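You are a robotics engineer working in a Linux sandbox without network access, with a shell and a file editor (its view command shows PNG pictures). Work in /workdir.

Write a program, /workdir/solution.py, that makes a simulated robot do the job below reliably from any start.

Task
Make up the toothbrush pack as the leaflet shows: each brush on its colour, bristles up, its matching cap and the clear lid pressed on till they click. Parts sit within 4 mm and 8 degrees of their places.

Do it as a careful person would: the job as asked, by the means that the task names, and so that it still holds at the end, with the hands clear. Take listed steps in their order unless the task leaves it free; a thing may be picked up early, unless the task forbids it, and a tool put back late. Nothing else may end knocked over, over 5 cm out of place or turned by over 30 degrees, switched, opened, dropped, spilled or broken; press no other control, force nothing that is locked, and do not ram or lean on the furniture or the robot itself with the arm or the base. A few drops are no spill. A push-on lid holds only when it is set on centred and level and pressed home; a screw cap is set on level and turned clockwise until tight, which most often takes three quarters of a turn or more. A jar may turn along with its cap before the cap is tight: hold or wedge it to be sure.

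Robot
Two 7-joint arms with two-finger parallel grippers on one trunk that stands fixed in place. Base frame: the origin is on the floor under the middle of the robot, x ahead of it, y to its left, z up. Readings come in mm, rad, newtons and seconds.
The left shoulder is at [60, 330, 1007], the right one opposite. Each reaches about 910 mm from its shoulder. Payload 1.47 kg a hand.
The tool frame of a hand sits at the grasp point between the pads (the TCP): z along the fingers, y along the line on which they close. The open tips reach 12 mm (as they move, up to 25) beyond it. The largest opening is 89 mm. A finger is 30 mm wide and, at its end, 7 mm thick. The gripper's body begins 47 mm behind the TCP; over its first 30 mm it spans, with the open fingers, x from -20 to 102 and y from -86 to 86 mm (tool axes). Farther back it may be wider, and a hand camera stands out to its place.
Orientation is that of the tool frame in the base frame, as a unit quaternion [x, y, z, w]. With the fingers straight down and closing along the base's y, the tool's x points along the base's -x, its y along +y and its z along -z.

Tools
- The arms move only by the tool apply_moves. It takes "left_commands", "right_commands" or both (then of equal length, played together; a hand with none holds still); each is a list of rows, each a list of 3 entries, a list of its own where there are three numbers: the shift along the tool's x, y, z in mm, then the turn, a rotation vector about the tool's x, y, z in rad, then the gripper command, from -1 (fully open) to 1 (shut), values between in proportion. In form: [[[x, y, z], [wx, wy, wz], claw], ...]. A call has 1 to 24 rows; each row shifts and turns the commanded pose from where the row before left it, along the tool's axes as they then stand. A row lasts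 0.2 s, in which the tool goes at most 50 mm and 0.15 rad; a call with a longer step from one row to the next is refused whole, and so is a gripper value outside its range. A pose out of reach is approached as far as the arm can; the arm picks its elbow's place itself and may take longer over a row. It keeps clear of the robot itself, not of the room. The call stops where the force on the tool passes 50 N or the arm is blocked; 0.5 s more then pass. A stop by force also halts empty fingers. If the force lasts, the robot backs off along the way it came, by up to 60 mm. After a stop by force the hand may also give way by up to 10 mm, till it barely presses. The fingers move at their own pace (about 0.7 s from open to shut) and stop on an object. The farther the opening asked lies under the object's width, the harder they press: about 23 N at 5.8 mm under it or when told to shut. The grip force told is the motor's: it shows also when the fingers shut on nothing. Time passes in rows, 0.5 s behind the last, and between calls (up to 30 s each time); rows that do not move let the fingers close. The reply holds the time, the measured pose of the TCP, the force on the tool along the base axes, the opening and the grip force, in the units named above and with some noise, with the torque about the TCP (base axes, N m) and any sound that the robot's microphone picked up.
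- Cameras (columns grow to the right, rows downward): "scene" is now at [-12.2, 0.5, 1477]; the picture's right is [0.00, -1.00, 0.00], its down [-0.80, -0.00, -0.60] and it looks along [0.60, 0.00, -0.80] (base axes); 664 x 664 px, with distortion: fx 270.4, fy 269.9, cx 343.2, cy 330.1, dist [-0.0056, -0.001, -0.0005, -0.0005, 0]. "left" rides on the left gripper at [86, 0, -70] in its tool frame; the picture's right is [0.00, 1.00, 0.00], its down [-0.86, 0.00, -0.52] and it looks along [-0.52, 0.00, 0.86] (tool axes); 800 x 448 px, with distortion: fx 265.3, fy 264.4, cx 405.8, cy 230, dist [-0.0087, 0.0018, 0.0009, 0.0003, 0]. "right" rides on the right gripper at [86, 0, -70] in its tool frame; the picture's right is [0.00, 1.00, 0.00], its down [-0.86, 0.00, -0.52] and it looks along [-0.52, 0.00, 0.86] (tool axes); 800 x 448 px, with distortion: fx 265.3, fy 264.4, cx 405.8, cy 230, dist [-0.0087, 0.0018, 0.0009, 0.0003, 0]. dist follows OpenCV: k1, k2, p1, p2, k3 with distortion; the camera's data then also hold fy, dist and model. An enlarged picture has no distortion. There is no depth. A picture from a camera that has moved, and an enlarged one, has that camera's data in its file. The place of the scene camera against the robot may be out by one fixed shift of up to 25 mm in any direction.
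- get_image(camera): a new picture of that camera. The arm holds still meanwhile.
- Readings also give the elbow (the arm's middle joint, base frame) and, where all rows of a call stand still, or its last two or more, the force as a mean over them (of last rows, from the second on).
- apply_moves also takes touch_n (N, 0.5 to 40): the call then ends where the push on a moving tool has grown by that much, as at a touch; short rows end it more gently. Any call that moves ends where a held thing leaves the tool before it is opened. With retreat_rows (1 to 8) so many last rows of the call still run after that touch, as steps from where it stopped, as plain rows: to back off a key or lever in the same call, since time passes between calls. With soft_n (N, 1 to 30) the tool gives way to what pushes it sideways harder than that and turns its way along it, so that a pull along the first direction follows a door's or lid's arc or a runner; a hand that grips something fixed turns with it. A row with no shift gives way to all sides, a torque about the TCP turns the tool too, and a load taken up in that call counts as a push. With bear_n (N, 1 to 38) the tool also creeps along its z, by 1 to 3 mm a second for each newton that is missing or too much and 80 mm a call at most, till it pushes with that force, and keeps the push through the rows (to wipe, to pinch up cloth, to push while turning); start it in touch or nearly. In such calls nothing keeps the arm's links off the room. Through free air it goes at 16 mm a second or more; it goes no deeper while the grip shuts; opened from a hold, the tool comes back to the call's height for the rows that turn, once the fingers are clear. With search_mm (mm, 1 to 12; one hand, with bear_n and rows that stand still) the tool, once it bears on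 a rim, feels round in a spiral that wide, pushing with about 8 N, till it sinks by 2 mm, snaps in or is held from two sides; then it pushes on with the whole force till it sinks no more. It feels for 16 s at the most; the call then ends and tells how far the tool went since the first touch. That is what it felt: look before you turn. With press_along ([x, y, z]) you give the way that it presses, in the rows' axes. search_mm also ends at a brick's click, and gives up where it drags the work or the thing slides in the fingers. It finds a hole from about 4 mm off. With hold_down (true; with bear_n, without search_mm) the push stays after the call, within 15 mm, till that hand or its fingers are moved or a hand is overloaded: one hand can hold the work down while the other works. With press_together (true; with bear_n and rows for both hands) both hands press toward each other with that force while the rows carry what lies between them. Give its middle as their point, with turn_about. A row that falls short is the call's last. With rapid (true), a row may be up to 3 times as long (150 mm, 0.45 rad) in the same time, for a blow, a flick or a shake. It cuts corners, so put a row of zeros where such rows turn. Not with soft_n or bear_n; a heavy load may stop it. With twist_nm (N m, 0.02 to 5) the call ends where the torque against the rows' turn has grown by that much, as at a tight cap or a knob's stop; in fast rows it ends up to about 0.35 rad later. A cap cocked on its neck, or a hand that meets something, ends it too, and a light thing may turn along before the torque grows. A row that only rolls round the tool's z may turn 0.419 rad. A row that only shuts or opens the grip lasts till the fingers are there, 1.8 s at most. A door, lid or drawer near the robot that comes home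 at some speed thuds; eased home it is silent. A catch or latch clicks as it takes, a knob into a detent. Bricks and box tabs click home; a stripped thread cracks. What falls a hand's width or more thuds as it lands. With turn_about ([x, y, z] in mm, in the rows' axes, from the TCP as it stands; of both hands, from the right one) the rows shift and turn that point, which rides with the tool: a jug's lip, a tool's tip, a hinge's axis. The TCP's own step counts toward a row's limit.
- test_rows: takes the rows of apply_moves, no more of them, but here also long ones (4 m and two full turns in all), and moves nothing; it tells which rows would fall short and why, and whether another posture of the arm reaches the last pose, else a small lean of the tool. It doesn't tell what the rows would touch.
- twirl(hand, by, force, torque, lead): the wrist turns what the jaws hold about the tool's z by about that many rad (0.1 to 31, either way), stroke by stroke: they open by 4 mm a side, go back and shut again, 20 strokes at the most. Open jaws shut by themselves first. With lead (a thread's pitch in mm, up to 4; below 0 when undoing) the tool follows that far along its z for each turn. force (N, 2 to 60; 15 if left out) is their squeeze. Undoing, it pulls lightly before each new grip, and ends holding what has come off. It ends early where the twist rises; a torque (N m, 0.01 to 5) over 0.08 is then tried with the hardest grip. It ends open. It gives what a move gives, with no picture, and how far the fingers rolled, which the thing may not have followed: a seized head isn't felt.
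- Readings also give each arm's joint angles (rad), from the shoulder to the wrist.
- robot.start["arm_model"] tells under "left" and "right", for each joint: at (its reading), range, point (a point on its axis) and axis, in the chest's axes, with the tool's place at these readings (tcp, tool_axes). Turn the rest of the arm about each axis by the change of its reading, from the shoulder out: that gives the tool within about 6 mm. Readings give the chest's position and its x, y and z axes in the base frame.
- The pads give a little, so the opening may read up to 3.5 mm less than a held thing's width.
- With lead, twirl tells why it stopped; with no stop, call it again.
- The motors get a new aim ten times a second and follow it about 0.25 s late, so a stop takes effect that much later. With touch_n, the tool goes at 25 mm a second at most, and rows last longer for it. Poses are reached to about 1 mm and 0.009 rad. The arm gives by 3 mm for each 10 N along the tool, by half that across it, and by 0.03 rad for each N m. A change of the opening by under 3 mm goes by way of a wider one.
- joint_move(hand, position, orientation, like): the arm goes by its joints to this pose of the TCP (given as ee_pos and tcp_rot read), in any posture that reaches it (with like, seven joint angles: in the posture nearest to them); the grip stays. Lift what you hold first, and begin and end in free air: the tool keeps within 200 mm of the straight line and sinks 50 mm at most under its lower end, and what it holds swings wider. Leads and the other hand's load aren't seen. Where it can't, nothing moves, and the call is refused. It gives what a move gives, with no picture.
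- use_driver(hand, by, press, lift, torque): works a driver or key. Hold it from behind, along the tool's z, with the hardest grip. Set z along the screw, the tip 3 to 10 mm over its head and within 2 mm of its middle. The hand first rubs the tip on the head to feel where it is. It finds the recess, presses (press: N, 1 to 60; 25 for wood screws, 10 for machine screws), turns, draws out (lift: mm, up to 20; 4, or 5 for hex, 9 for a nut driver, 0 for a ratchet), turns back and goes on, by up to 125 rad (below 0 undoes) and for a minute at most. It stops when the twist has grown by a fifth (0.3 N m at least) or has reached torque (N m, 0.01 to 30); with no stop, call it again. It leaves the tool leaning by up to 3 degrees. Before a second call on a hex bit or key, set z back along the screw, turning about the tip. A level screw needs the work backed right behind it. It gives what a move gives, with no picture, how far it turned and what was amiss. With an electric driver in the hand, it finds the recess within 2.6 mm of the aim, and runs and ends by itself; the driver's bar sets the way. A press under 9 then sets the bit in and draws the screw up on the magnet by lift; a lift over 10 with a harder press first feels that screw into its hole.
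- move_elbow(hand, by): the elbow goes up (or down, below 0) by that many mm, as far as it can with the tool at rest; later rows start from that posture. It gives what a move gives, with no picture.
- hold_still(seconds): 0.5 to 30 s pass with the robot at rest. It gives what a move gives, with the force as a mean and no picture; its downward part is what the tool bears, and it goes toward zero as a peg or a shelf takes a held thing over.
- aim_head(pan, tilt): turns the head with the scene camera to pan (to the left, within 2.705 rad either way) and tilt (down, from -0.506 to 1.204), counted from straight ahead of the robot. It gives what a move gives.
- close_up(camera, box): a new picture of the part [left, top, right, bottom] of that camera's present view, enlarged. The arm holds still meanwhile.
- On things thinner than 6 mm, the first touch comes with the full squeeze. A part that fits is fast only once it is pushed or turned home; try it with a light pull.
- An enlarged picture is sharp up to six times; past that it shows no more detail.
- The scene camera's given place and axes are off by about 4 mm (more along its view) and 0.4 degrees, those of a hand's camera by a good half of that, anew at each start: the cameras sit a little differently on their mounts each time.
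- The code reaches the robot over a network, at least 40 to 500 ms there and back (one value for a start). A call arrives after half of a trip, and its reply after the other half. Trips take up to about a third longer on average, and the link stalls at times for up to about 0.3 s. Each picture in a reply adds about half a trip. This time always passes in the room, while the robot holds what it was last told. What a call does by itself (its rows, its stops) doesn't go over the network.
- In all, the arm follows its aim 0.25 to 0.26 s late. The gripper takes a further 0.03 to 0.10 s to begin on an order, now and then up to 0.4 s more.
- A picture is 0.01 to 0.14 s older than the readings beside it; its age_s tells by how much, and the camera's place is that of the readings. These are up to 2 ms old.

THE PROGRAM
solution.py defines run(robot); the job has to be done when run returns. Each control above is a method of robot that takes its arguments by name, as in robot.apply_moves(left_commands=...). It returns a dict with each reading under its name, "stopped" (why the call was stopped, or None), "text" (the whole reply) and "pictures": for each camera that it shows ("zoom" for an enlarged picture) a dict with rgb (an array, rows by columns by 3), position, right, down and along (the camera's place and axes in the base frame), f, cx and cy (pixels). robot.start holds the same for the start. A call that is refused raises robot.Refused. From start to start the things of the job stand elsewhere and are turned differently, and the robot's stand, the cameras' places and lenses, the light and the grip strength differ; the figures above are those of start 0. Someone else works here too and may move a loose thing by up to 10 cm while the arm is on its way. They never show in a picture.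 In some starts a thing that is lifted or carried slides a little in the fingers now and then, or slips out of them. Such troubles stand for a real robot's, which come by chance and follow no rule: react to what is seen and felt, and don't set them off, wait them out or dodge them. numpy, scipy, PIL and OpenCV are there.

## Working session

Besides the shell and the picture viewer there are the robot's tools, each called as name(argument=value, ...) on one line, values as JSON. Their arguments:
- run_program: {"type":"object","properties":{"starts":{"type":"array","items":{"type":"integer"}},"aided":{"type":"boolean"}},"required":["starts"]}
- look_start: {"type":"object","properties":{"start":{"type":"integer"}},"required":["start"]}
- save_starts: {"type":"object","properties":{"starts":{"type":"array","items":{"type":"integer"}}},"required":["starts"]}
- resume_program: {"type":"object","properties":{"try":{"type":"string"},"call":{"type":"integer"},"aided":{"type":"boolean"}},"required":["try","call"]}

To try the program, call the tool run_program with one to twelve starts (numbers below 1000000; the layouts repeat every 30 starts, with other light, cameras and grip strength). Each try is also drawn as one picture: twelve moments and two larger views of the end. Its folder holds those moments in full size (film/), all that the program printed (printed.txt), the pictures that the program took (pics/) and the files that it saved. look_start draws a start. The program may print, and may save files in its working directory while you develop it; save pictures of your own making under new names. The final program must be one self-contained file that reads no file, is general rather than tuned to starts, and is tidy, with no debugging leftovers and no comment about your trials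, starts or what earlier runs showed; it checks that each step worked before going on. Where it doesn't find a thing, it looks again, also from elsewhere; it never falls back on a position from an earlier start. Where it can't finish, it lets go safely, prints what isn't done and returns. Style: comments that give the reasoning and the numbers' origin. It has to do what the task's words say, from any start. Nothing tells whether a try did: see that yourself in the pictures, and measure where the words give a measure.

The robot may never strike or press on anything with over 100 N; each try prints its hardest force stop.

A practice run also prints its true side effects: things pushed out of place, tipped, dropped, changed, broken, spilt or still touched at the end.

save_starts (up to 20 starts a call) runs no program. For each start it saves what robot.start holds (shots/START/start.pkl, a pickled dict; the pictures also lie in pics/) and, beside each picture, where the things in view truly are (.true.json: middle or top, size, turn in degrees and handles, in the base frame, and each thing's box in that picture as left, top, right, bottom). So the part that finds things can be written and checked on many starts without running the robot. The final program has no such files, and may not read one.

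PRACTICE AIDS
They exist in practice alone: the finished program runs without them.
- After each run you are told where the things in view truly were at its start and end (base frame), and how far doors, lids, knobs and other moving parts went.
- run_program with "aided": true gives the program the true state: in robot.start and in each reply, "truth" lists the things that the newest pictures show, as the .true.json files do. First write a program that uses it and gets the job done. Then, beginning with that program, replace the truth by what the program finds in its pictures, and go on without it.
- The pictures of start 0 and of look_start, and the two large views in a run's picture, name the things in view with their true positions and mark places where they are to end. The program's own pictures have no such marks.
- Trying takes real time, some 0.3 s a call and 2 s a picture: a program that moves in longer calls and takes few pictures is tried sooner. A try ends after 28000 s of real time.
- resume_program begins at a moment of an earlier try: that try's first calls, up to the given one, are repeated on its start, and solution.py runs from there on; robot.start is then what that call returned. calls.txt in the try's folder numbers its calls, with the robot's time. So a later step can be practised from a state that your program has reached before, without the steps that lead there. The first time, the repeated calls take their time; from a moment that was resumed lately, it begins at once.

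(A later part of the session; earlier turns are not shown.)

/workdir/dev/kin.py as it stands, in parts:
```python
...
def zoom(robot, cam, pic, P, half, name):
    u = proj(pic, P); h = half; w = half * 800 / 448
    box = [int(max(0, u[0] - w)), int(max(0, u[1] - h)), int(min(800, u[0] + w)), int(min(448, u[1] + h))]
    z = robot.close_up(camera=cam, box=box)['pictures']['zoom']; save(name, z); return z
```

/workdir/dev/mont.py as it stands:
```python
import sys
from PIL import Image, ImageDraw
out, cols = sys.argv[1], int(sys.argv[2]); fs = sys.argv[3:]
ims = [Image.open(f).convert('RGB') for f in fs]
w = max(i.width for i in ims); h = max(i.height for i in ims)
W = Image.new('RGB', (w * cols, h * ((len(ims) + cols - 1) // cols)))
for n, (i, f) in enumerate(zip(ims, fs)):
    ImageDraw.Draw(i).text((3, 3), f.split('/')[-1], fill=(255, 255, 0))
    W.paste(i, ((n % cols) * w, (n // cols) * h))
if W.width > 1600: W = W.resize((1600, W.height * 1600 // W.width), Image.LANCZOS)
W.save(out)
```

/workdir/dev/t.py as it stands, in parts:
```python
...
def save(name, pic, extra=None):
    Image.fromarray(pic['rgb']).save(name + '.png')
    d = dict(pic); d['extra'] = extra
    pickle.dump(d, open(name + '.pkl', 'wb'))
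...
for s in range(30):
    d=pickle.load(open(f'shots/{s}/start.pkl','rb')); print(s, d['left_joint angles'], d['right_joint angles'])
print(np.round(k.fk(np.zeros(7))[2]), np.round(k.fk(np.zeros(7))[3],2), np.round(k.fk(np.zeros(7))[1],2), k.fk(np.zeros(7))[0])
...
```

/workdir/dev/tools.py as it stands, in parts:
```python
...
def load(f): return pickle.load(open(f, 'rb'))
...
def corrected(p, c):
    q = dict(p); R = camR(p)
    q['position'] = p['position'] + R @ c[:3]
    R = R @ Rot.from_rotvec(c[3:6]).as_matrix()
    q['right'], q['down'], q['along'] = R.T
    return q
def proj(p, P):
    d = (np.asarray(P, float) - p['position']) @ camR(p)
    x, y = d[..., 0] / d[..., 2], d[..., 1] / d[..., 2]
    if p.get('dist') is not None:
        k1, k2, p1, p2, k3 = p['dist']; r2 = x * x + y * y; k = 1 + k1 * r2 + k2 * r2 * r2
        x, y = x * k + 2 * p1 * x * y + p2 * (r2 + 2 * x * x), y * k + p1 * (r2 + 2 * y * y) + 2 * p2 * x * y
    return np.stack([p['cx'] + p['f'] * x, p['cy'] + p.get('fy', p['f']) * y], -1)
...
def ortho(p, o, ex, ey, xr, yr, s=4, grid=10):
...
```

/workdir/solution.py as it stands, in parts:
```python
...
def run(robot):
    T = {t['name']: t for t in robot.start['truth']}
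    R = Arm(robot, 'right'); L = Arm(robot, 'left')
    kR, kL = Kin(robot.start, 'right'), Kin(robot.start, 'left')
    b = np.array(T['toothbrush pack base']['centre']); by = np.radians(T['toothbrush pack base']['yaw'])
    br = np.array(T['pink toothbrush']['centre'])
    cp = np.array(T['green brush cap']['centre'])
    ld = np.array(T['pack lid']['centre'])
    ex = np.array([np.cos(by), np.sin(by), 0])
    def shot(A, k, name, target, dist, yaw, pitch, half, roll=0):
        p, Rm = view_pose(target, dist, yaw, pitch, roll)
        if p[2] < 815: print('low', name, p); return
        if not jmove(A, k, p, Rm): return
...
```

```bash
cd /workdir; grep -E "^(jmove|refused|low|g |right go|stopped|right_mean|right_grip|heard|sound)" runs/005_start21/printed.txt | cut -c1-190
cat > dev/m2.py <<'EOF'
import sys, os; sys.path.insert(0,'dev')
from tools import *
from scipy.ndimage import map_coordinates
D='runs/005_start21/'
names=[n for n in ['v0_z','v1_z','v2_z','v3_z','v4_z','v5_z'] if os.path.exists(D+n+'.pkl')]
views=[load(D+n+'.pkl') for n in names]
for n in names:
    v=load(D+n[:2]+'.pkl'); p,q=v['extra']; R=Rot.from_quat(q).as_matrix(); print(R.T@(v['position']-p), R.T@v['along'])
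yaw0=np.radians(78)
def rr(L,W,r,n=12):
    pts=[];nr=[]
    for t in np.linspace(-L/2+r,L/2-r,n):
        for s in(-1,1): pts.append((t,s*W/2)); nr.append((0,s))
    for t in np.linspace(-W/2+r,W/2-r,n//2):
        for s in(-1,1): pts.append((s*L/2,t)); nr.append((s,0))
    return np.array(pts),np.array(nr,float)
def model(x):
    cx,L,W,pitch=x[10:14]
    p,n=rr(L,W,6)
    P=np.vstack([p+[cx,(i-1.5)*pitch] for i in range(4)]); N=np.vstack([n]*4)
    R=Rot.from_euler('z',x[9]).as_matrix()
    return np.c_[P,np.zeros(len(P))]@R.T+x[6:9], np.c_[N,np.zeros(len(N))]@R.T
x=np.r_[np.zeros(6),601,-40,743,yaw0,68,62,25,31,0,0,0]
def corr(v,x):
    c=corrected(v,x[:6]); c['f']=v['f']*(1+x[16]); return c
for it,rng in enumerate([5,4,3,2,1,1]):
    obs=[]
    P,N=model(x)
    for v in views:
        vc=corr(v,x); im=v['rgb'].astype(float)
        t=np.linspace(-rng,rng,81)
        uv=proj(vc,P[:,None]+t[None,:,None]*N[:,None])
        ok=((uv>1)&(uv<[798,446])).all((1,2))
        c=np.stack([map_coordinates(im[...,k],[uv[...,1],uv[...,0]],order=1) for k in range(3)],-1)
        a=c[:,0]-c[:,-1]; sat=(c*a[:,None]).sum(-1)/np.linalg.norm(a,axis=1)[:,None].clip(1)
        g=-np.gradient(sat,axis=1); g=np.clip(g-0.3*g.max(1,keepdims=True),0,None)
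        tt=(g*t).sum(1)/(g.sum(1)+1e-9)
        ok&=(sat[:,0]-sat[:,-1]>50)&(np.ptp(c[:,0],axis=1)>70)
        u=proj(vc,P+tt[:,None]*N); T=np.cross(N,[0,0,1]); d=proj(vc,P+tt[:,None]*N+0.1*T)-u; d/=np.linalg.norm(d,axis=1)[:,None]
        obs.append((ok,u,np.c_[-d[:,1],d[:,0]]))
    def res(x):
        P,N=model(x); r=[]
        for v,(ok,u,n) in zip(views,obs):
            r.append((((proj(corr(v,x),P)-u+x[14:16])*n).sum(1))[ok])
        return np.r_[np.concatenate(r),x[:3]/3*.3,x[3:6]/.004*.3,(x[10]-68)*0.01,x[16]*1e4,x[14:16]*float(sys.argv[1])]
    s=least_squares(res,x,loss='soft_l1',x_scale='jac'); x=s.x
    print(x[:3],np.degrees(x[3:6]),x[6:9],np.degrees(x[9]),x[10:],np.std(s.fun),len(s.fun))
print(np.sqrt(np.diag(np.linalg.inv(s.jac.T@s.jac)))*0.3)
np.save('dev/cal21R.npy',x)
EOF
python3 dev/m2.py 1000; python3 dev/m2.py 0.01 | tail -2
```

```text
jmove [ 400  450 1000] ik [-0.38 -0.39  0.04  2.33  0.02  1.2   2.79] 0.0 -> [399.3 449.7 999.8] [-0.428, -0.394, 0.077, 2.332, 0.033, 1.201, 2.77] None 7.0
jmove [653. -56. 840.] ik [ 0.4   0.83  0.01  1.17  0.06  1.21 -2.45] 0.0 -> [652.9 -56.  839.8] [0.401, 0.834, 0.017, 1.173, 0.052, 1.21, -2.45] None 13.2
jmove [ 583.  -34. 1000.] ik [ 0.57  0.38 -0.04  1.47 -0.06  1.23 -2.28] 0.0 -> [583.  -34.8 999.5] [0.531, 0.379, 0.014, 1.473, -0.089, 1.223, -2.272] None 16.9
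jmove [603. -70. 903.] ik [ 0.62  0.51 -0.22  1.55  0.12  1.1  -1.27] 0.0 -> [602.8 -70.6 903.4] [0.59, 0.504, -0.18, 1.55, 0.094, 1.096, -1.253] None 21.2
jmove [516. -80. 875.] ik [ 0.53  0.09 -0.03  2.42 -0.11  0.19  0.16] 0.0 -> [515.4 -80.  874.7] [0.599, 0.089, -0.099, 2.419, -0.08, 0.183, 0.136] None 26.0
jmove [599. -72. 903.] ik [ 0.51  0.39 -0.2   1.79  0.58  0.89  1.62] 0.0 -> [599.2 -71.9 902.3] [0.52, 0.393, -0.211, 1.787, 0.592, 0.892, 1.618] None 30.8
jmove [621. -15. 858.] ik [ 0.53  0.62 -0.03  1.51  0.07  0.92  2.7 ] 0.0 -> [620.5 -15.2 858.3] [0.531, 0.621, -0.038, 1.515, 0.077, 0.913, 2.7] None 35.2
jmove [ 716. -316.  893.] ik [ 0.04  0.72 -0.03  1.22  0.02  1.2   2.65] 0.0 -> [ 716.1 -315.5  892.6] [0.047, 0.723, -0.037, 1.22, 0.026, 1.201, 2.651] None 39.6
jmove [ 683. -408.  947.] ik [-0.27  0.7  -0.04  1.16  0.51  1.47  1.17] 0.0 -> [ 682.7 -407.5  947.9] [-0.276, 0.691, -0.038, 1.161, 0.503, 1.468, 1.166] None 45.1
jmove [ 683. -360.  942.] ik [-0.24  0.57  0.27  1.35 -0.15  1.24 -1.53] 0.0 -> [ 682.8 -360.   941.5] [-0.26, 0.571, 0.298, 1.353, -0.173, 1.243, -1.522] None 52.4
jmove [ 560 -160  830] ik [-0.08  0.4   0.43  1.98 -0.23  0.81 -2.16] 0.0 -> [ 559.6 -160.1  830. ] [-0.089, 0.401, 0.449, 1.981, -0.236, 0.81, -2.154] None 56.7
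g -1 gap 88.9
g 0.2 gap 35.7
g 0.55 gap 19.9
g 0.73 gap 12.2
g 1 gap 0.0
right go [ 545 -135  800] -> [ 545.7 -133.6  800.1] rot err [0.    0.    0.001] F [0.  0.2 0.1] gap 0.0
stopped stopped in row 7 (right hand): the force on the tool changed by as much as was asked; the commanded pose now lies on the row's line, as far along as the tool got
right go [ 545 -135  745] -> [ 544.7 -135.9  785.1] rot err [0. 0. 0.] F [-0.5  0.2  0.4] gap 0.0
right_grip_force: 22.8
stopped in row 7 (right hand): the force on the tool changed by as much as was asked; the commanded pose now lies on the row's line, as far along as the tool got
right go [ 545 -135  785] -> [ 544.6 -133.9  785.6] rot err [0. 0. 0.] F [0.6 0.3 0.3] gap 0.0
stopped stopped in row 2 (right hand): the force on the tool changed by as much as was asked; the commanded pose now lies on the row's line, as far along as the tool got
right go [ 545 -135  745] -> [ 544.7 -134.1  785.9] rot err [-0.002 -0.001 -0.   ] F [ 1.  -0.9 -0.6] gap 17.9
right_grip_force: 0.0
stopped in row 2 (right hand): the force on the tool changed by as much as was asked; the commanded pose now lies on the row's line, as far along as the tool got
right go [ 545 -135  785] -> [ 545.8 -134.3  786.1] rot err [ 0.002 -0.     0.002] F [-1.6  1.3  3. ] gap 17.9
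right go [ 545 -135  830] -> [ 543.2 -135.6  828.1] rot err [-0.009  0.004  0.   ] F [ 0.7 -0.6 -0.1] gap 36.3
right go [602.1 -34.6 830. ] -> [604.2 -34.8 832. ] rot err [ 0.004 -0.004 -0.007] F [ 0.4 -0.4  0.9] gap 36.3
right go [602.1 -34.6 773. ] -> [601.1 -35.4 772.5] rot err [ 0.004 -0.002  0.001] F [-0.3  0.7  0.1] gap 36.3
right_mean force: [0.25, 0.44, 0.38]
right_grip_force: 28.0
right go [602.1 -34.6 785. ] -> [602.9 -33.8 783.9] rot err [-0.001  0.008  0.001] F [ 0.  -0.3 -2. ] gap 7.9
right_mean force: [-0.03, 0.03, -1.23]
right_grip_force: 28.2
right go [622.1  35.4 785. ] -> [623.2  35.1 785.7] rot err [-0.004 -0.002 -0.   ] F [ 0.6  0.1 -1.2] gap 7.9
stopped stopped in row 6 (right hand): the force on the tool changed by as much as was asked; the commanded pose now lies on the row's line, as far along as the tool got
right go [622.1  35.4 770. ] -> [622.1  36.5 772.4] rot err [0.003 0.    0.003] F [0.  0.3 0.3] gap 7.9
right_grip_force: 28.0
stopped in row 6 (right hand): the force on the tool changed by as much as was asked; the commanded pose now lies on the row's line, as far along as the tool got
right go [621.2  36.4 872.7] -> [619.9  35.9 872.6] rot err [0. 0. 0.] F [ 0.8  0.  -0.2] gap 35.5
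[ 85.95   0.16 -70.33] [-0.52 -0.    0.85]
[ 85.6   -0.   -70.31] [-0.52 -0.    0.85]
[ 85.59   0.24 -70.24] [-0.52  0.    0.86]
[ 85.68   0.31 -70.58] [-0.52  0.    0.86]
[ 85.59   0.01 -70.37] [-0.52 -0.    0.86]
[ 85.4    0.02 -70.32] [-0.52 -0.    0.86]
[-0.89  0.37 -0.96] [-0.08 -0.14  0.56] [601.58 -41.46 744.49] 77.65159196058565 [68.03 61.13 24.97 30.86 -0.   -0.   -0.  ] 2.393895881995327 794
[-0.92  0.4  -1.06] [-0.08 -0.15  0.58] [601.59 -41.45 744.59] 77.62636329531219 [68.   61.14 24.95 30.87 -0.   -0.   -0.  ] 0.2647711161921198 800
[-0.91  0.4  -1.03] [-0.08 -0.15  0.58] [601.59 -41.46 744.59] 77.62525129738344 [68.   61.13 24.95 30.86 -0.   -0.   -0.  ] 0.2651362900520198 803
[-0.9   0.4  -1.01] [-0.08 -0.15  0.58] [601.59 -41.46 744.59] 77.61868065436494 [68.   61.13 24.95 30.86 -0.   -0.   -0.  ] 0.26546261681124467 805
[-0.93  0.46 -1.17] [-0.08 -0.2   0.74] [601.58 -41.43 744.69] 77.45609449475492 [68.   61.19 24.96 30.88 -0.    0.   -0.  ] 0.2530493843042003 797
[-0.93  0.46 -1.19] [-0.08 -0.2   0.76] [601.58 -41.42 744.7 ] 77.43595516320525 [67.99 61.2  24.97 30.88 -0.    0.   -0.  ] 0.25145605958804723 796
[ 0.04  0.04  0.11  0.    0.    0.    6.53 29.28  0.04  0.   30.    0.04  0.02  0.02  0.    0.    0.  ]
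[-1.01  0.47 -1.2 ] [-0.08 -0.18  0.7 ] [601.58 -41.43 744.7 ] 77.50664367170484 [68.   61.19 24.96 30.88 -0.19  0.04 -0.  ] 0.2520715852170997 797
[ 0.11  0.09  0.12  0.    0.    0.    6.49 29.29  0.05  0.   30.    0.04  0.02  0.02  0.25  0.21  0.  ]
```

```bash
cd /workdir; python3 - <<'EOF'
import re
s=open('dev/m2.py').read()
s=s.replace("yaw0=np.radians(78)","if len(sys.argv)>2: views+=[load('runs/004_start21/'+n+'.pkl') for n in ['base_top_z','base_side_z','base_end_z']]\nyaw0=np.radians(78)")
s=s.replace("s=least_squares(res,x,loss='soft_l1',x_scale='jac'); x=s.x","""for k in range(4):
        r0=res(x); J=np.stack([(res(x+1e-5*e)-r0)/1e-5 for e in np.eye(len(x))],1); w=1/np.sqrt(1+(r0/1.0)**2)
        x=x-np.linalg.lstsq(J*w[:,None],r0*w,rcond=None)[0]
    class s: fun=res(x); jac=J""")
s=s.replace("(x[10]-68)*0.01","(x[10]-68)*1")
s+="""
i=0
for ok,_,n in obs:
    r=s.fun[i:i+ok.sum()]; print(ok.sum(), np.std(r).round(2), np.linalg.lstsq(n[ok],r,rcond=None)[0]); i+=ok.sum()
"""
s=s.replace("    v=load(D+n[:2]+'.pkl'); p,q=v['extra']; R=Rot.from_quat(q).as_matrix(); print(R.T@(v['position']-p), R.T@v['along'])","    pass")
open('dev/m2.py','w').write(s)
EOF
python3 dev/m2.py 1000 | tail -9;  python3 dev/m2.py 0.01 both | tail -12; python3 dev/m2.py 1000 both | tail -12
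python3 -c "
from PIL import Image; import numpy as np
a=np.array(Image.open('/workdir/runs/004_start21/pics/000_right.png')).astype(float);b=np.array(Image.open('/workdir/runs/005_start21/pics/000_right.png')).astype(float);print(np.abs(a-b).mean())"
```

```text
[-0.93  0.47 -1.18] [-0.08 -0.2   0.75] [601.58 -41.42 744.68] 77.44373047916085 [68.   61.2  24.97 30.88 -0.    0.   -0.  ] 0.2529840399464942 797
[-0.93  0.48 -1.2 ] [-0.08 -0.21  0.77] [601.58 -41.41 744.69] 77.42564666517526 [68.   61.21 24.97 30.88 -0.    0.   -0.  ] 0.2516105452261446 796
[0.04 0.04 0.11 0.   0.   0.   0.07 0.29 0.04 0.   0.3  0.04 0.02 0.02 0.   0.   0.  ]
141 0.18 [-0.21  0.1 ]
144 0.2 [ 0.12 -0.09]
93 0.23 [0.18 0.1 ]
133 0.26 [-0.35 -0.17]
131 0.2 [0.01 0.17]
144 0.28 [ 0.01 -0.19]
[-1.34  0.35 -1.4 ] [-0.09  0.08  0.11] [601.72 -41.28 744.61] 78.1661866880551 [68.   61.3  24.99 30.91 -0.47 -0.34 -0.  ] 0.33619409122455285 1181
[-1.33  0.31 -1.38] [-0.09  0.07  0.11] [601.72 -41.28 744.59] 78.16466612100866 [68.   61.3  24.99 30.91 -0.48 -0.46 -0.  ] 0.3429707190255304 1193
[0.05 0.06 0.1  0.   0.   0.   0.06 0.3  0.02 0.   0.3  0.03 0.01 0.01 0.1  0.12 0.  ]
142 0.32 [0.   0.34]
144 0.16 [0.05 0.03]
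93 0.3 [ 0.34 -0.08]
133 0.58 [-0.83 -0.54]
130 0.15 [-0.03 -0.04]
138 0.22 [-0.09 -0.19]
144 0.21 [-0.17 -0.14]
139 0.28 [-0.36 -0.15]
120 0.53 [0.33 0.89]
[-1.25  0.49 -1.52] [-0.11  0.14  0.01] [601.75 -41.21 744.58] 78.25971932466668 [68.   61.35 25.   30.92 -0.   -0.   -0.  ] 0.3560646051486584 1200
[-1.26  0.51 -1.54] [-0.1   0.14  0.01] [601.74 -41.2  744.58] 78.25599812983933 [68.   61.36 25.01 30.92 -0.   -0.   -0.  ] 0.35176321450458514 1194
[0.04 0.04 0.1  0.   0.   0.   0.06 0.3  0.02 0.   0.3  0.03 0.01 0.01 0.   0.   0.  ]
142 0.36 [0.02 0.38]
144 0.14 [-0.  0.]
92 0.28 [ 0.32 -0.19]
127 0.62 [-0.9  -0.66]
138 0.18 [0.01 0.1 ]
138 0.19 [-0.04 -0.08]
144 0.21 [-0.2  -0.13]
139 0.33 [-0.43 -0.16]
120 0.51 [0.28 0.91]
0.0
```

```bash
cd /workdir; sed -i 's/(x\[10\]-68)\*1/(x[10]-67.3)*10,(x[13]-31)*300/' dev/m2.py; python3 dev/m2.py 1000 both | tail -11 | head -1
cat > dev/m3.py <<'EOF'
import sys; sys.path.insert(0,'dev')
from tools import *
x=np.load('dev/cal21R.npy'); R=Rot.from_euler('z',x[9]).as_matrix(); ex,ey,ez=R.T; o=np.r_[x[6:8],740]
V=lambda n,r='004': corrected(load(f'runs/{r}_start21/{n}.pkl'),x[:6])
a=ortho(V('base_top_z'),o+10*ez,ex,ey,(-115,115),(-80,5),6)
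b=ortho(V('v5_z','005'),o+10*ez,ex,ey,(-115,115),(-80,5),6)
c=ortho(V('base_top_z'),o+21*ez,ex,ey,(-115,115),(-40,5),6)
d=ortho(V('v5_z','005'),o+21*ez,ex,ey,(-115,115),(-40,5),6)
Image.fromarray(np.vstack([a,b,c,d])).save('m1.png')
EOF
python3 dev/m3.py
```

```text
[-1.37  0.66 -2.03] [-0.1   0.16  0.02] [601.92 -40.36 744.57] 78.26523475880263 [67.3  61.52 25.06 31.   -0.   -0.   -0.  ] 0.3570206031957395 1195
```

View /workdir/m1.png

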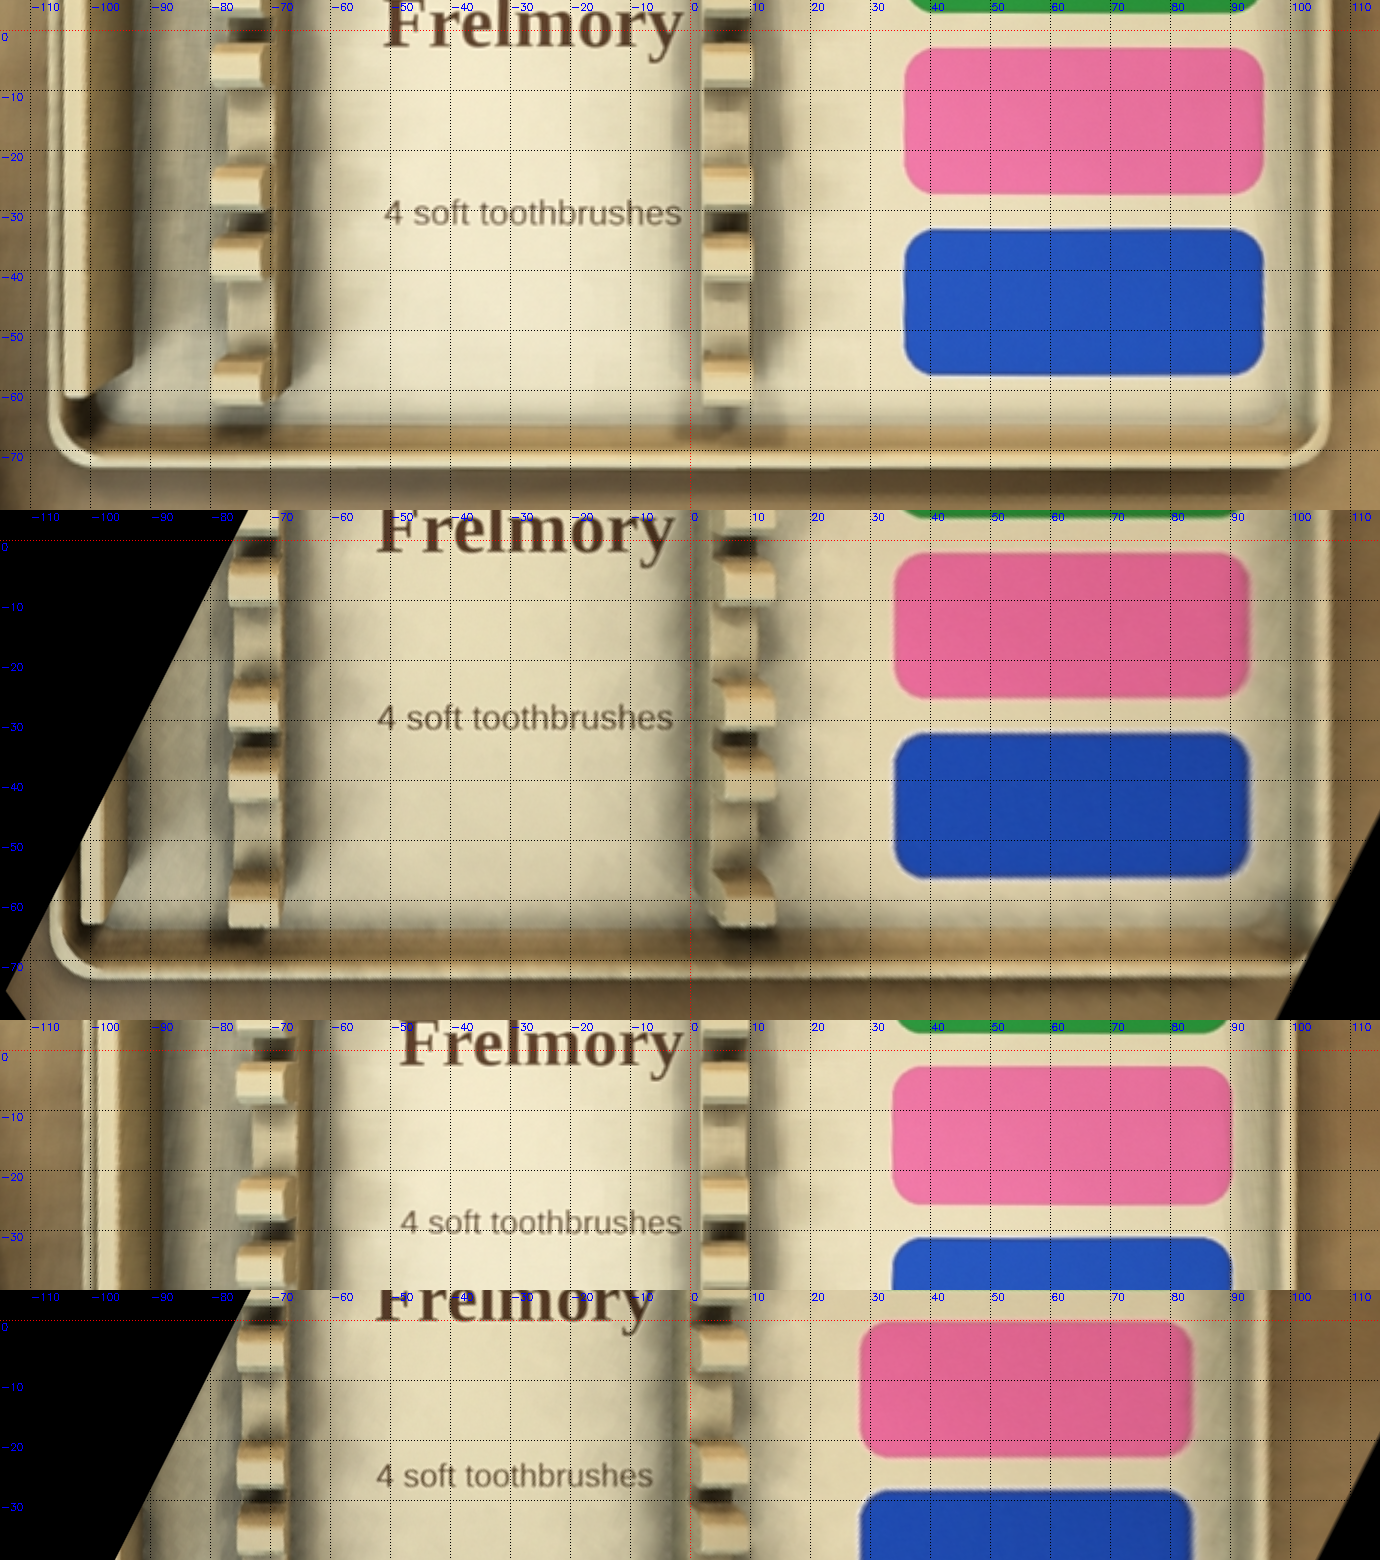

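```bash
cd /workdir; cat > dev/m4.py <<'EOF'
import sys; sys.path.insert(0,'dev')
from tools import *
x=np.load('dev/cal21R.npy'); ez=np.array([0,0,1.])
V=lambda n,r='004',c=x[:6]: corrected(load(f'runs/{r}_start21/{n}.pkl'),c)
a=np.radians(-174+90); ex=np.array([np.cos(a),np.sin(a),0]); ey=np.cross(ez,ex); o=np.array([583,240,755.])
Z=np.zeros(6)
ims=[ortho(V('brush_top_z',c=Z),o+z*ez,ex,ey,(-100,100),(-12,12),7,5) for z in (4,8,16)]
ims+=[ortho(V('brush_side_z',c=Z),o+z*ez,ex,ey,(-100,100),(-12,12),7,5) for z in (8,16)]
ims+=[ortho(V('brush_side_z',c=Z),o,ex,ez,(-100,100),(-8,22),7,5)]
o=np.array([608,-217,744.]); X=np.array([1.,0,0]); Y=np.array([0,1.,0])
c1=ortho(V('cap_top_z'),o+18*ez,Y,-X,(-25,25),(-15,15),10,5)
c2=ortho(V('cap_end_z'),o+18*Y,X,ez,(-15,15),(-5,25),10,5)
c3=ortho(V('cap_end2_z'),o-18*Y,X,ez,(-15,15),(-5,25),10,5)
c4=ortho(V('cap_end_z'),o+20*ez,Y,-X,(-5,25),(-15,15),10,5)
ims.append(np.hstack([c1,c2,c3,c4]))
Image.fromarray(np.vstack(ims)).save('m1.png')
EOF
python3 dev/m4.py; cd runs/005_start21;  python3 ../../dev/mont.py ../../m2.png 2 l0_z.png l0h.png l1_z.png l1h.png l2_z.png l2h.png fing0.55.png held.png
```

```text
(no output)
```

View /workdir/m1.png

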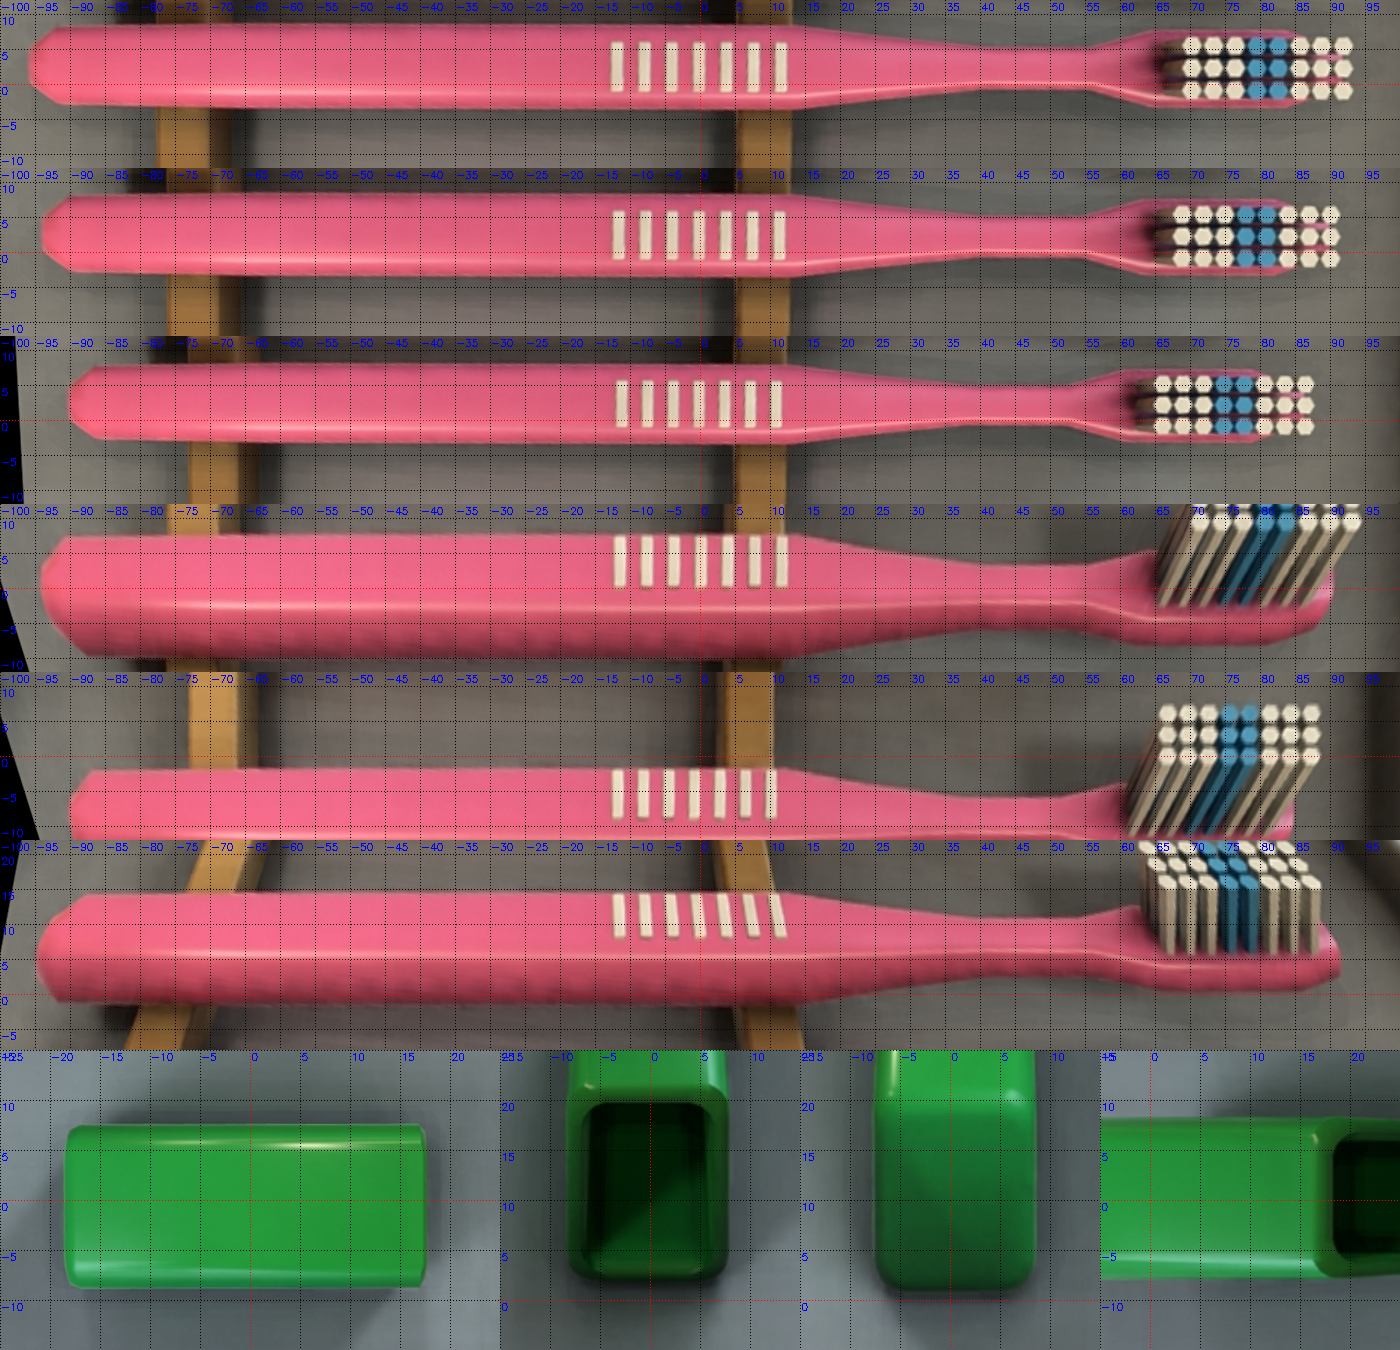

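View /workdir/m2.png

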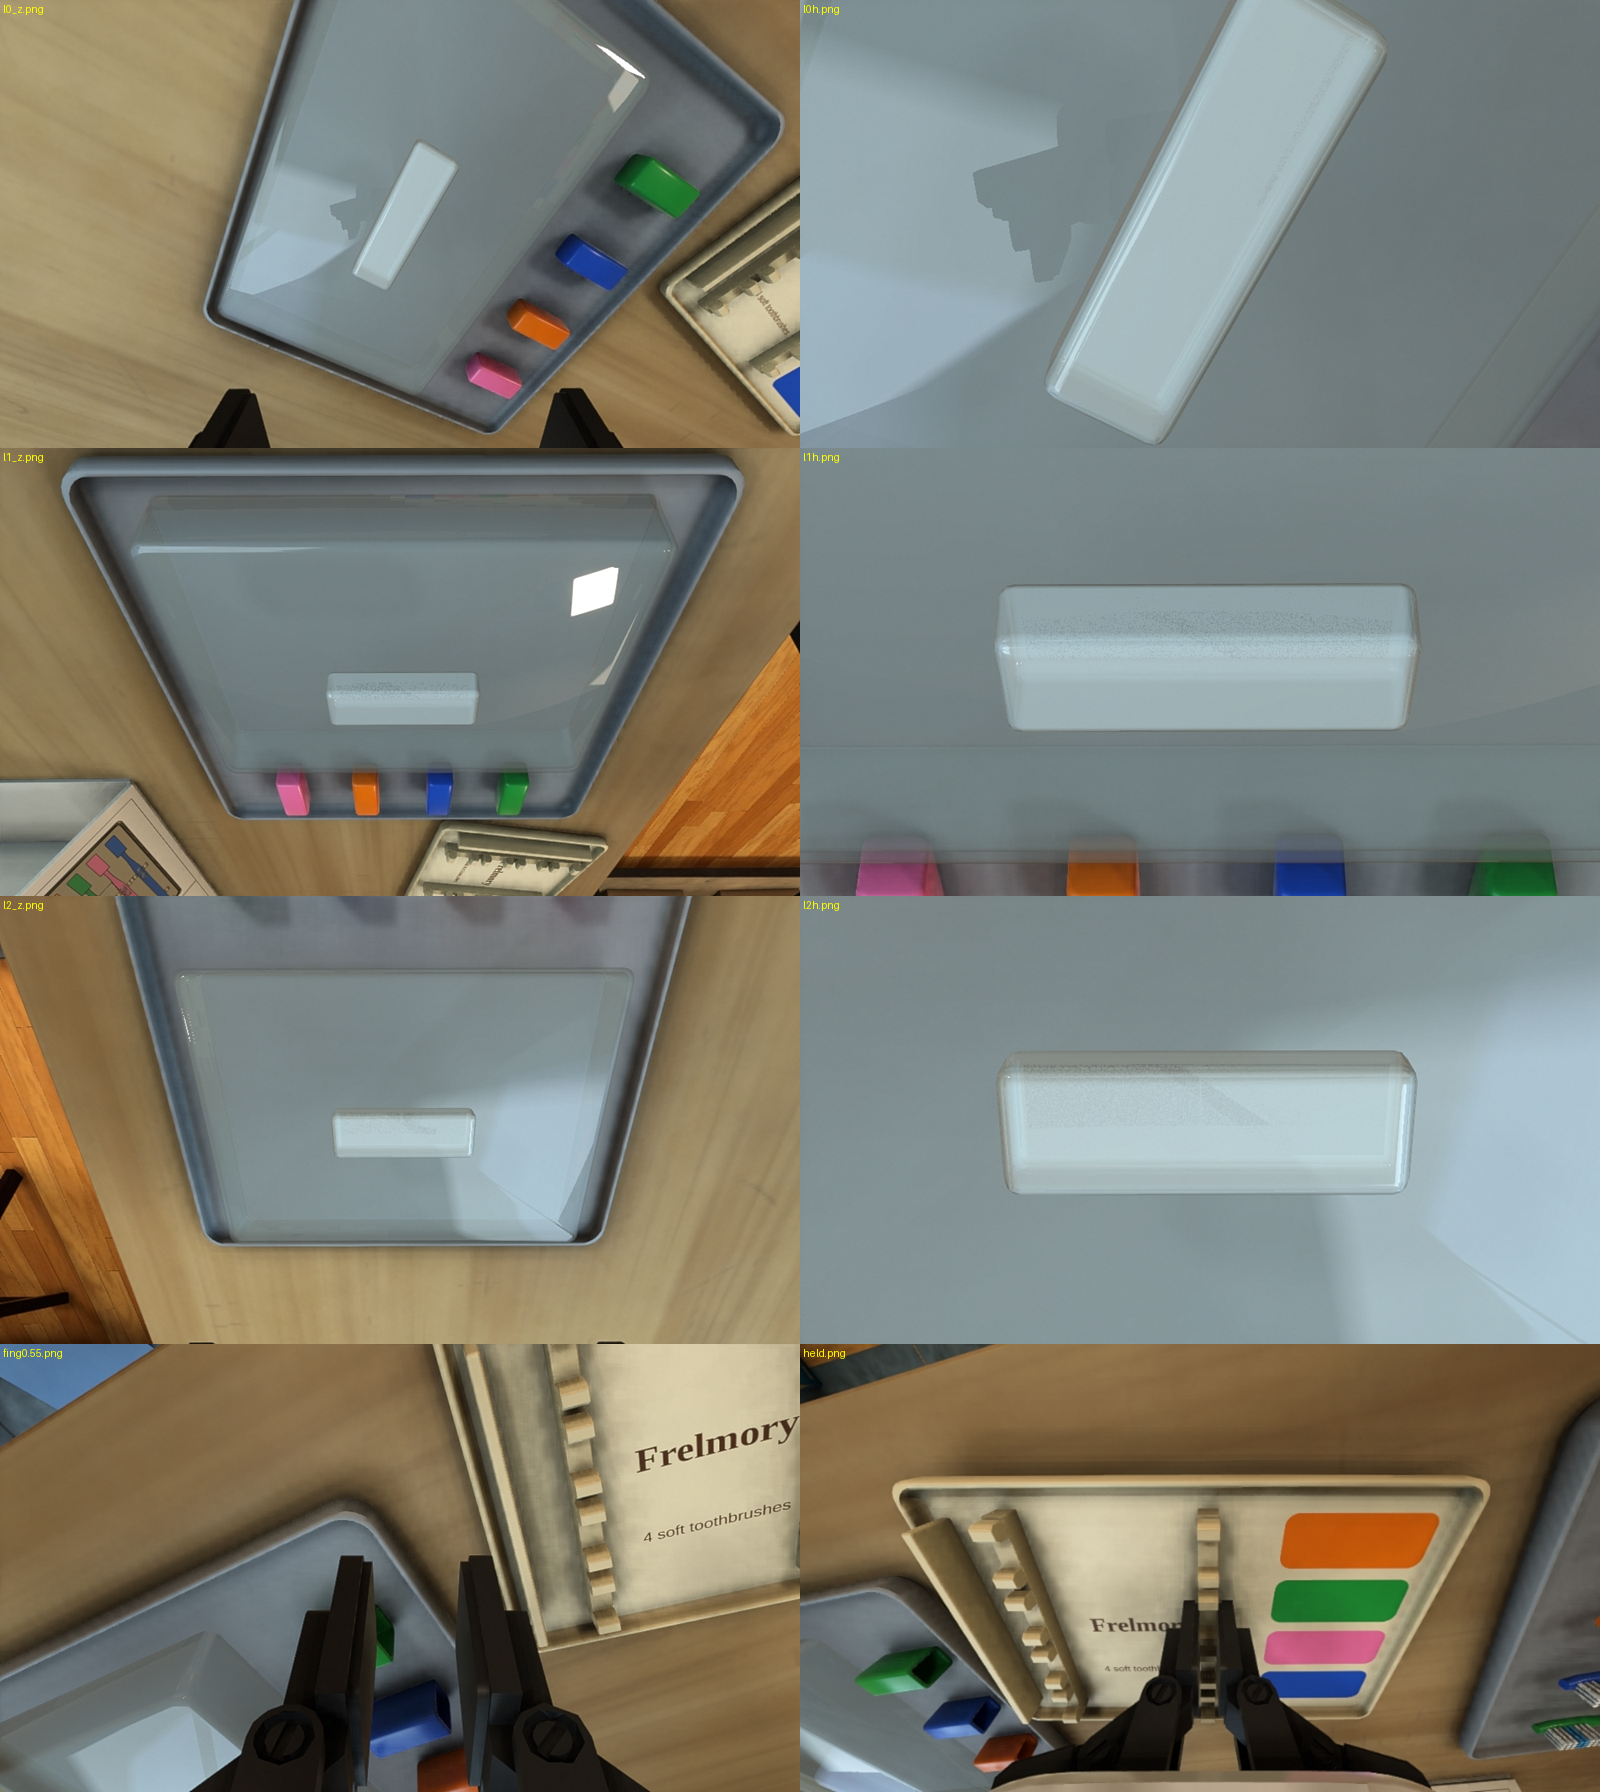

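```bash
cd /workdir; cat > dev/col.py <<'EOF'
import sys, json; sys.path.insert(0,'dev')
from tools import *
import collections
S=collections.defaultdict(list)
for s in range(30):
    d=load(f'shots/{s}/start.pkl')
    for c in ('left','right'):
        p=d['pictures'][c]; T=json.load(open(f'shots/{s}/pics/000_{c}.true.json'))['things']
        hsv=cv2.cvtColor(p['rgb'],cv2.COLOR_RGB2HSV_FULL).astype(float)*[360/256,1/255,1]
        def put(k,P):
            u=proj(p,P)
            if 3<u[0]<796 and 3<u[1]<340 and np.linalg.norm(P-p['position'])<560:
                u=np.round(u).astype(int); h=hsv[u[1]-2:u[1]+3,u[0]-2:u[0]+3].reshape(-1,3)
                h=h[np.argsort(h[:,1])[-5]]
                if h[2]>55: S[k].append(np.r_[h,s])
        for t in T:
            n=t['name']; c0=np.array(t['centre']); a=np.radians(t['yaw']); ex=np.array([np.cos(a),np.sin(a),0]); ey=np.array([-ex[1],ex[0],0])
            if 'base' in n:
                for i,k in enumerate(['blue','pink','green','orange']): put('patch '+k,c0+67*ex+(i-1.5)*31*ey-[0,0,6])
                put('floor',c0-30*ex+35*ey-[0,0,6]); put('table',np.r_[550,c0[1]+90,740])
            elif 'cap' in n and 'tray' not in n: put(n,c0)
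            elif 'toothbrush' in n and 'tray' not in n and 'leaf' not in n: put(n,c0-40*ey*np.sign(-ey[1])); put('btray',c0+25*ex-[0,0,19]+[0,35,0])
            elif 'lid' in n: put('handle',c0+[0,0,20]); put('lid',c0+[-60,30,5])
for k in sorted(S):
    a=np.array(S[k]); print(f'{k:20s}',len(a),'H',np.percentile(a[:,0],[0,10,50,90,100]).round(),'S',np.percentile(a[:,1],[0,10,50,90,100]),'V',np.percentile(a[:,2],[0,50,100]))
ims=[Image.open(f'shots/{s}/pics/000_{c}.png').resize((533,299)) for s,c in [(9,'right'),(9,'left'),(5,'right'),(13,'left'),(14,'right'),(22,'right'),(28,'left'),(10,'right'),(18,'left')]]
W=Image.new('RGB',(1599,897))
for i,m in enumerate(ims): W.paste(m,(i%3*533,i//3*299))
W.save('m1.png')
EOF
python3 dev/col.py
```

```text
blue brush cap       16 H [221. 221. 222. 224. 225.] S [0.76 0.78 0.82 0.84 0.86] V [ 76. 115. 223.]
blue toothbrush      18 H [222. 222. 224. 225. 225.] S [0.7  0.71 0.74 0.76 0.8 ] V [ 93.  134.5 179. ]
btray                79 H [  0.  20. 180. 346. 359.] S [0.01 0.03 0.31 0.78 0.91] V [ 58. 120. 255.]
floor                27 H [37. 38. 45. 55. 75.] S [0.09 0.15 0.22 0.27 0.35] V [168. 212. 255.]
green brush cap      16 H [128. 128. 132. 138. 139.] S [0.7  0.71 0.74 0.77 0.8 ] V [ 74.  134.5 185. ]
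green toothbrush     13 H [120. 120. 124. 127. 127.] S [0.62 0.62 0.64 0.68 0.69] V [ 68. 104. 155.]
handle               16 H [187. 190. 198. 208. 211.] S [0.09 0.1  0.15 0.19 0.19] V [143. 227. 254.]
lid                  19 H [180. 192. 201. 210. 215.] S [0.09 0.11 0.17 0.21 0.23] V [117. 173. 250.]
orange brush cap     15 H [20. 20. 22. 23. 24.] S [0.82 0.85 0.91 0.94 0.95] V [ 83. 156. 254.]
orange toothbrush    23 H [21. 22. 24. 25. 28.] S [0.83 0.86 0.89 0.92 0.93] V [147. 199. 253.]
patch blue           28 H [219. 220. 221. 223. 224.] S [0.59 0.67 0.76 0.83 0.84] V [122. 173. 249.]
patch green          26 H [125. 129. 135. 141. 145.] S [0.56 0.61 0.69 0.76 0.78] V [ 99. 153. 216.]
patch orange         29 H [21. 22. 25. 28. 32.] S [0.59 0.65 0.83 0.92 0.95] V [169. 230. 255.]
patch pink           27 H [319. 328. 336. 341. 343.] S [0.3  0.39 0.49 0.55 0.58] V [166. 230. 255.]
pink brush cap       11 H [339. 342. 346. 347. 349.] S [0.58 0.59 0.62 0.64 0.64] V [104. 150. 192.]
pink toothbrush      24 H [336. 340. 344. 348. 352.] S [0.48 0.51 0.55 0.58 0.59] V [157.  205.5 253. ]
table                40 H [31. 32. 34. 38. 39.] S [0.36 0.4  0.48 0.53 0.59] V [ 91. 136. 197.]
```

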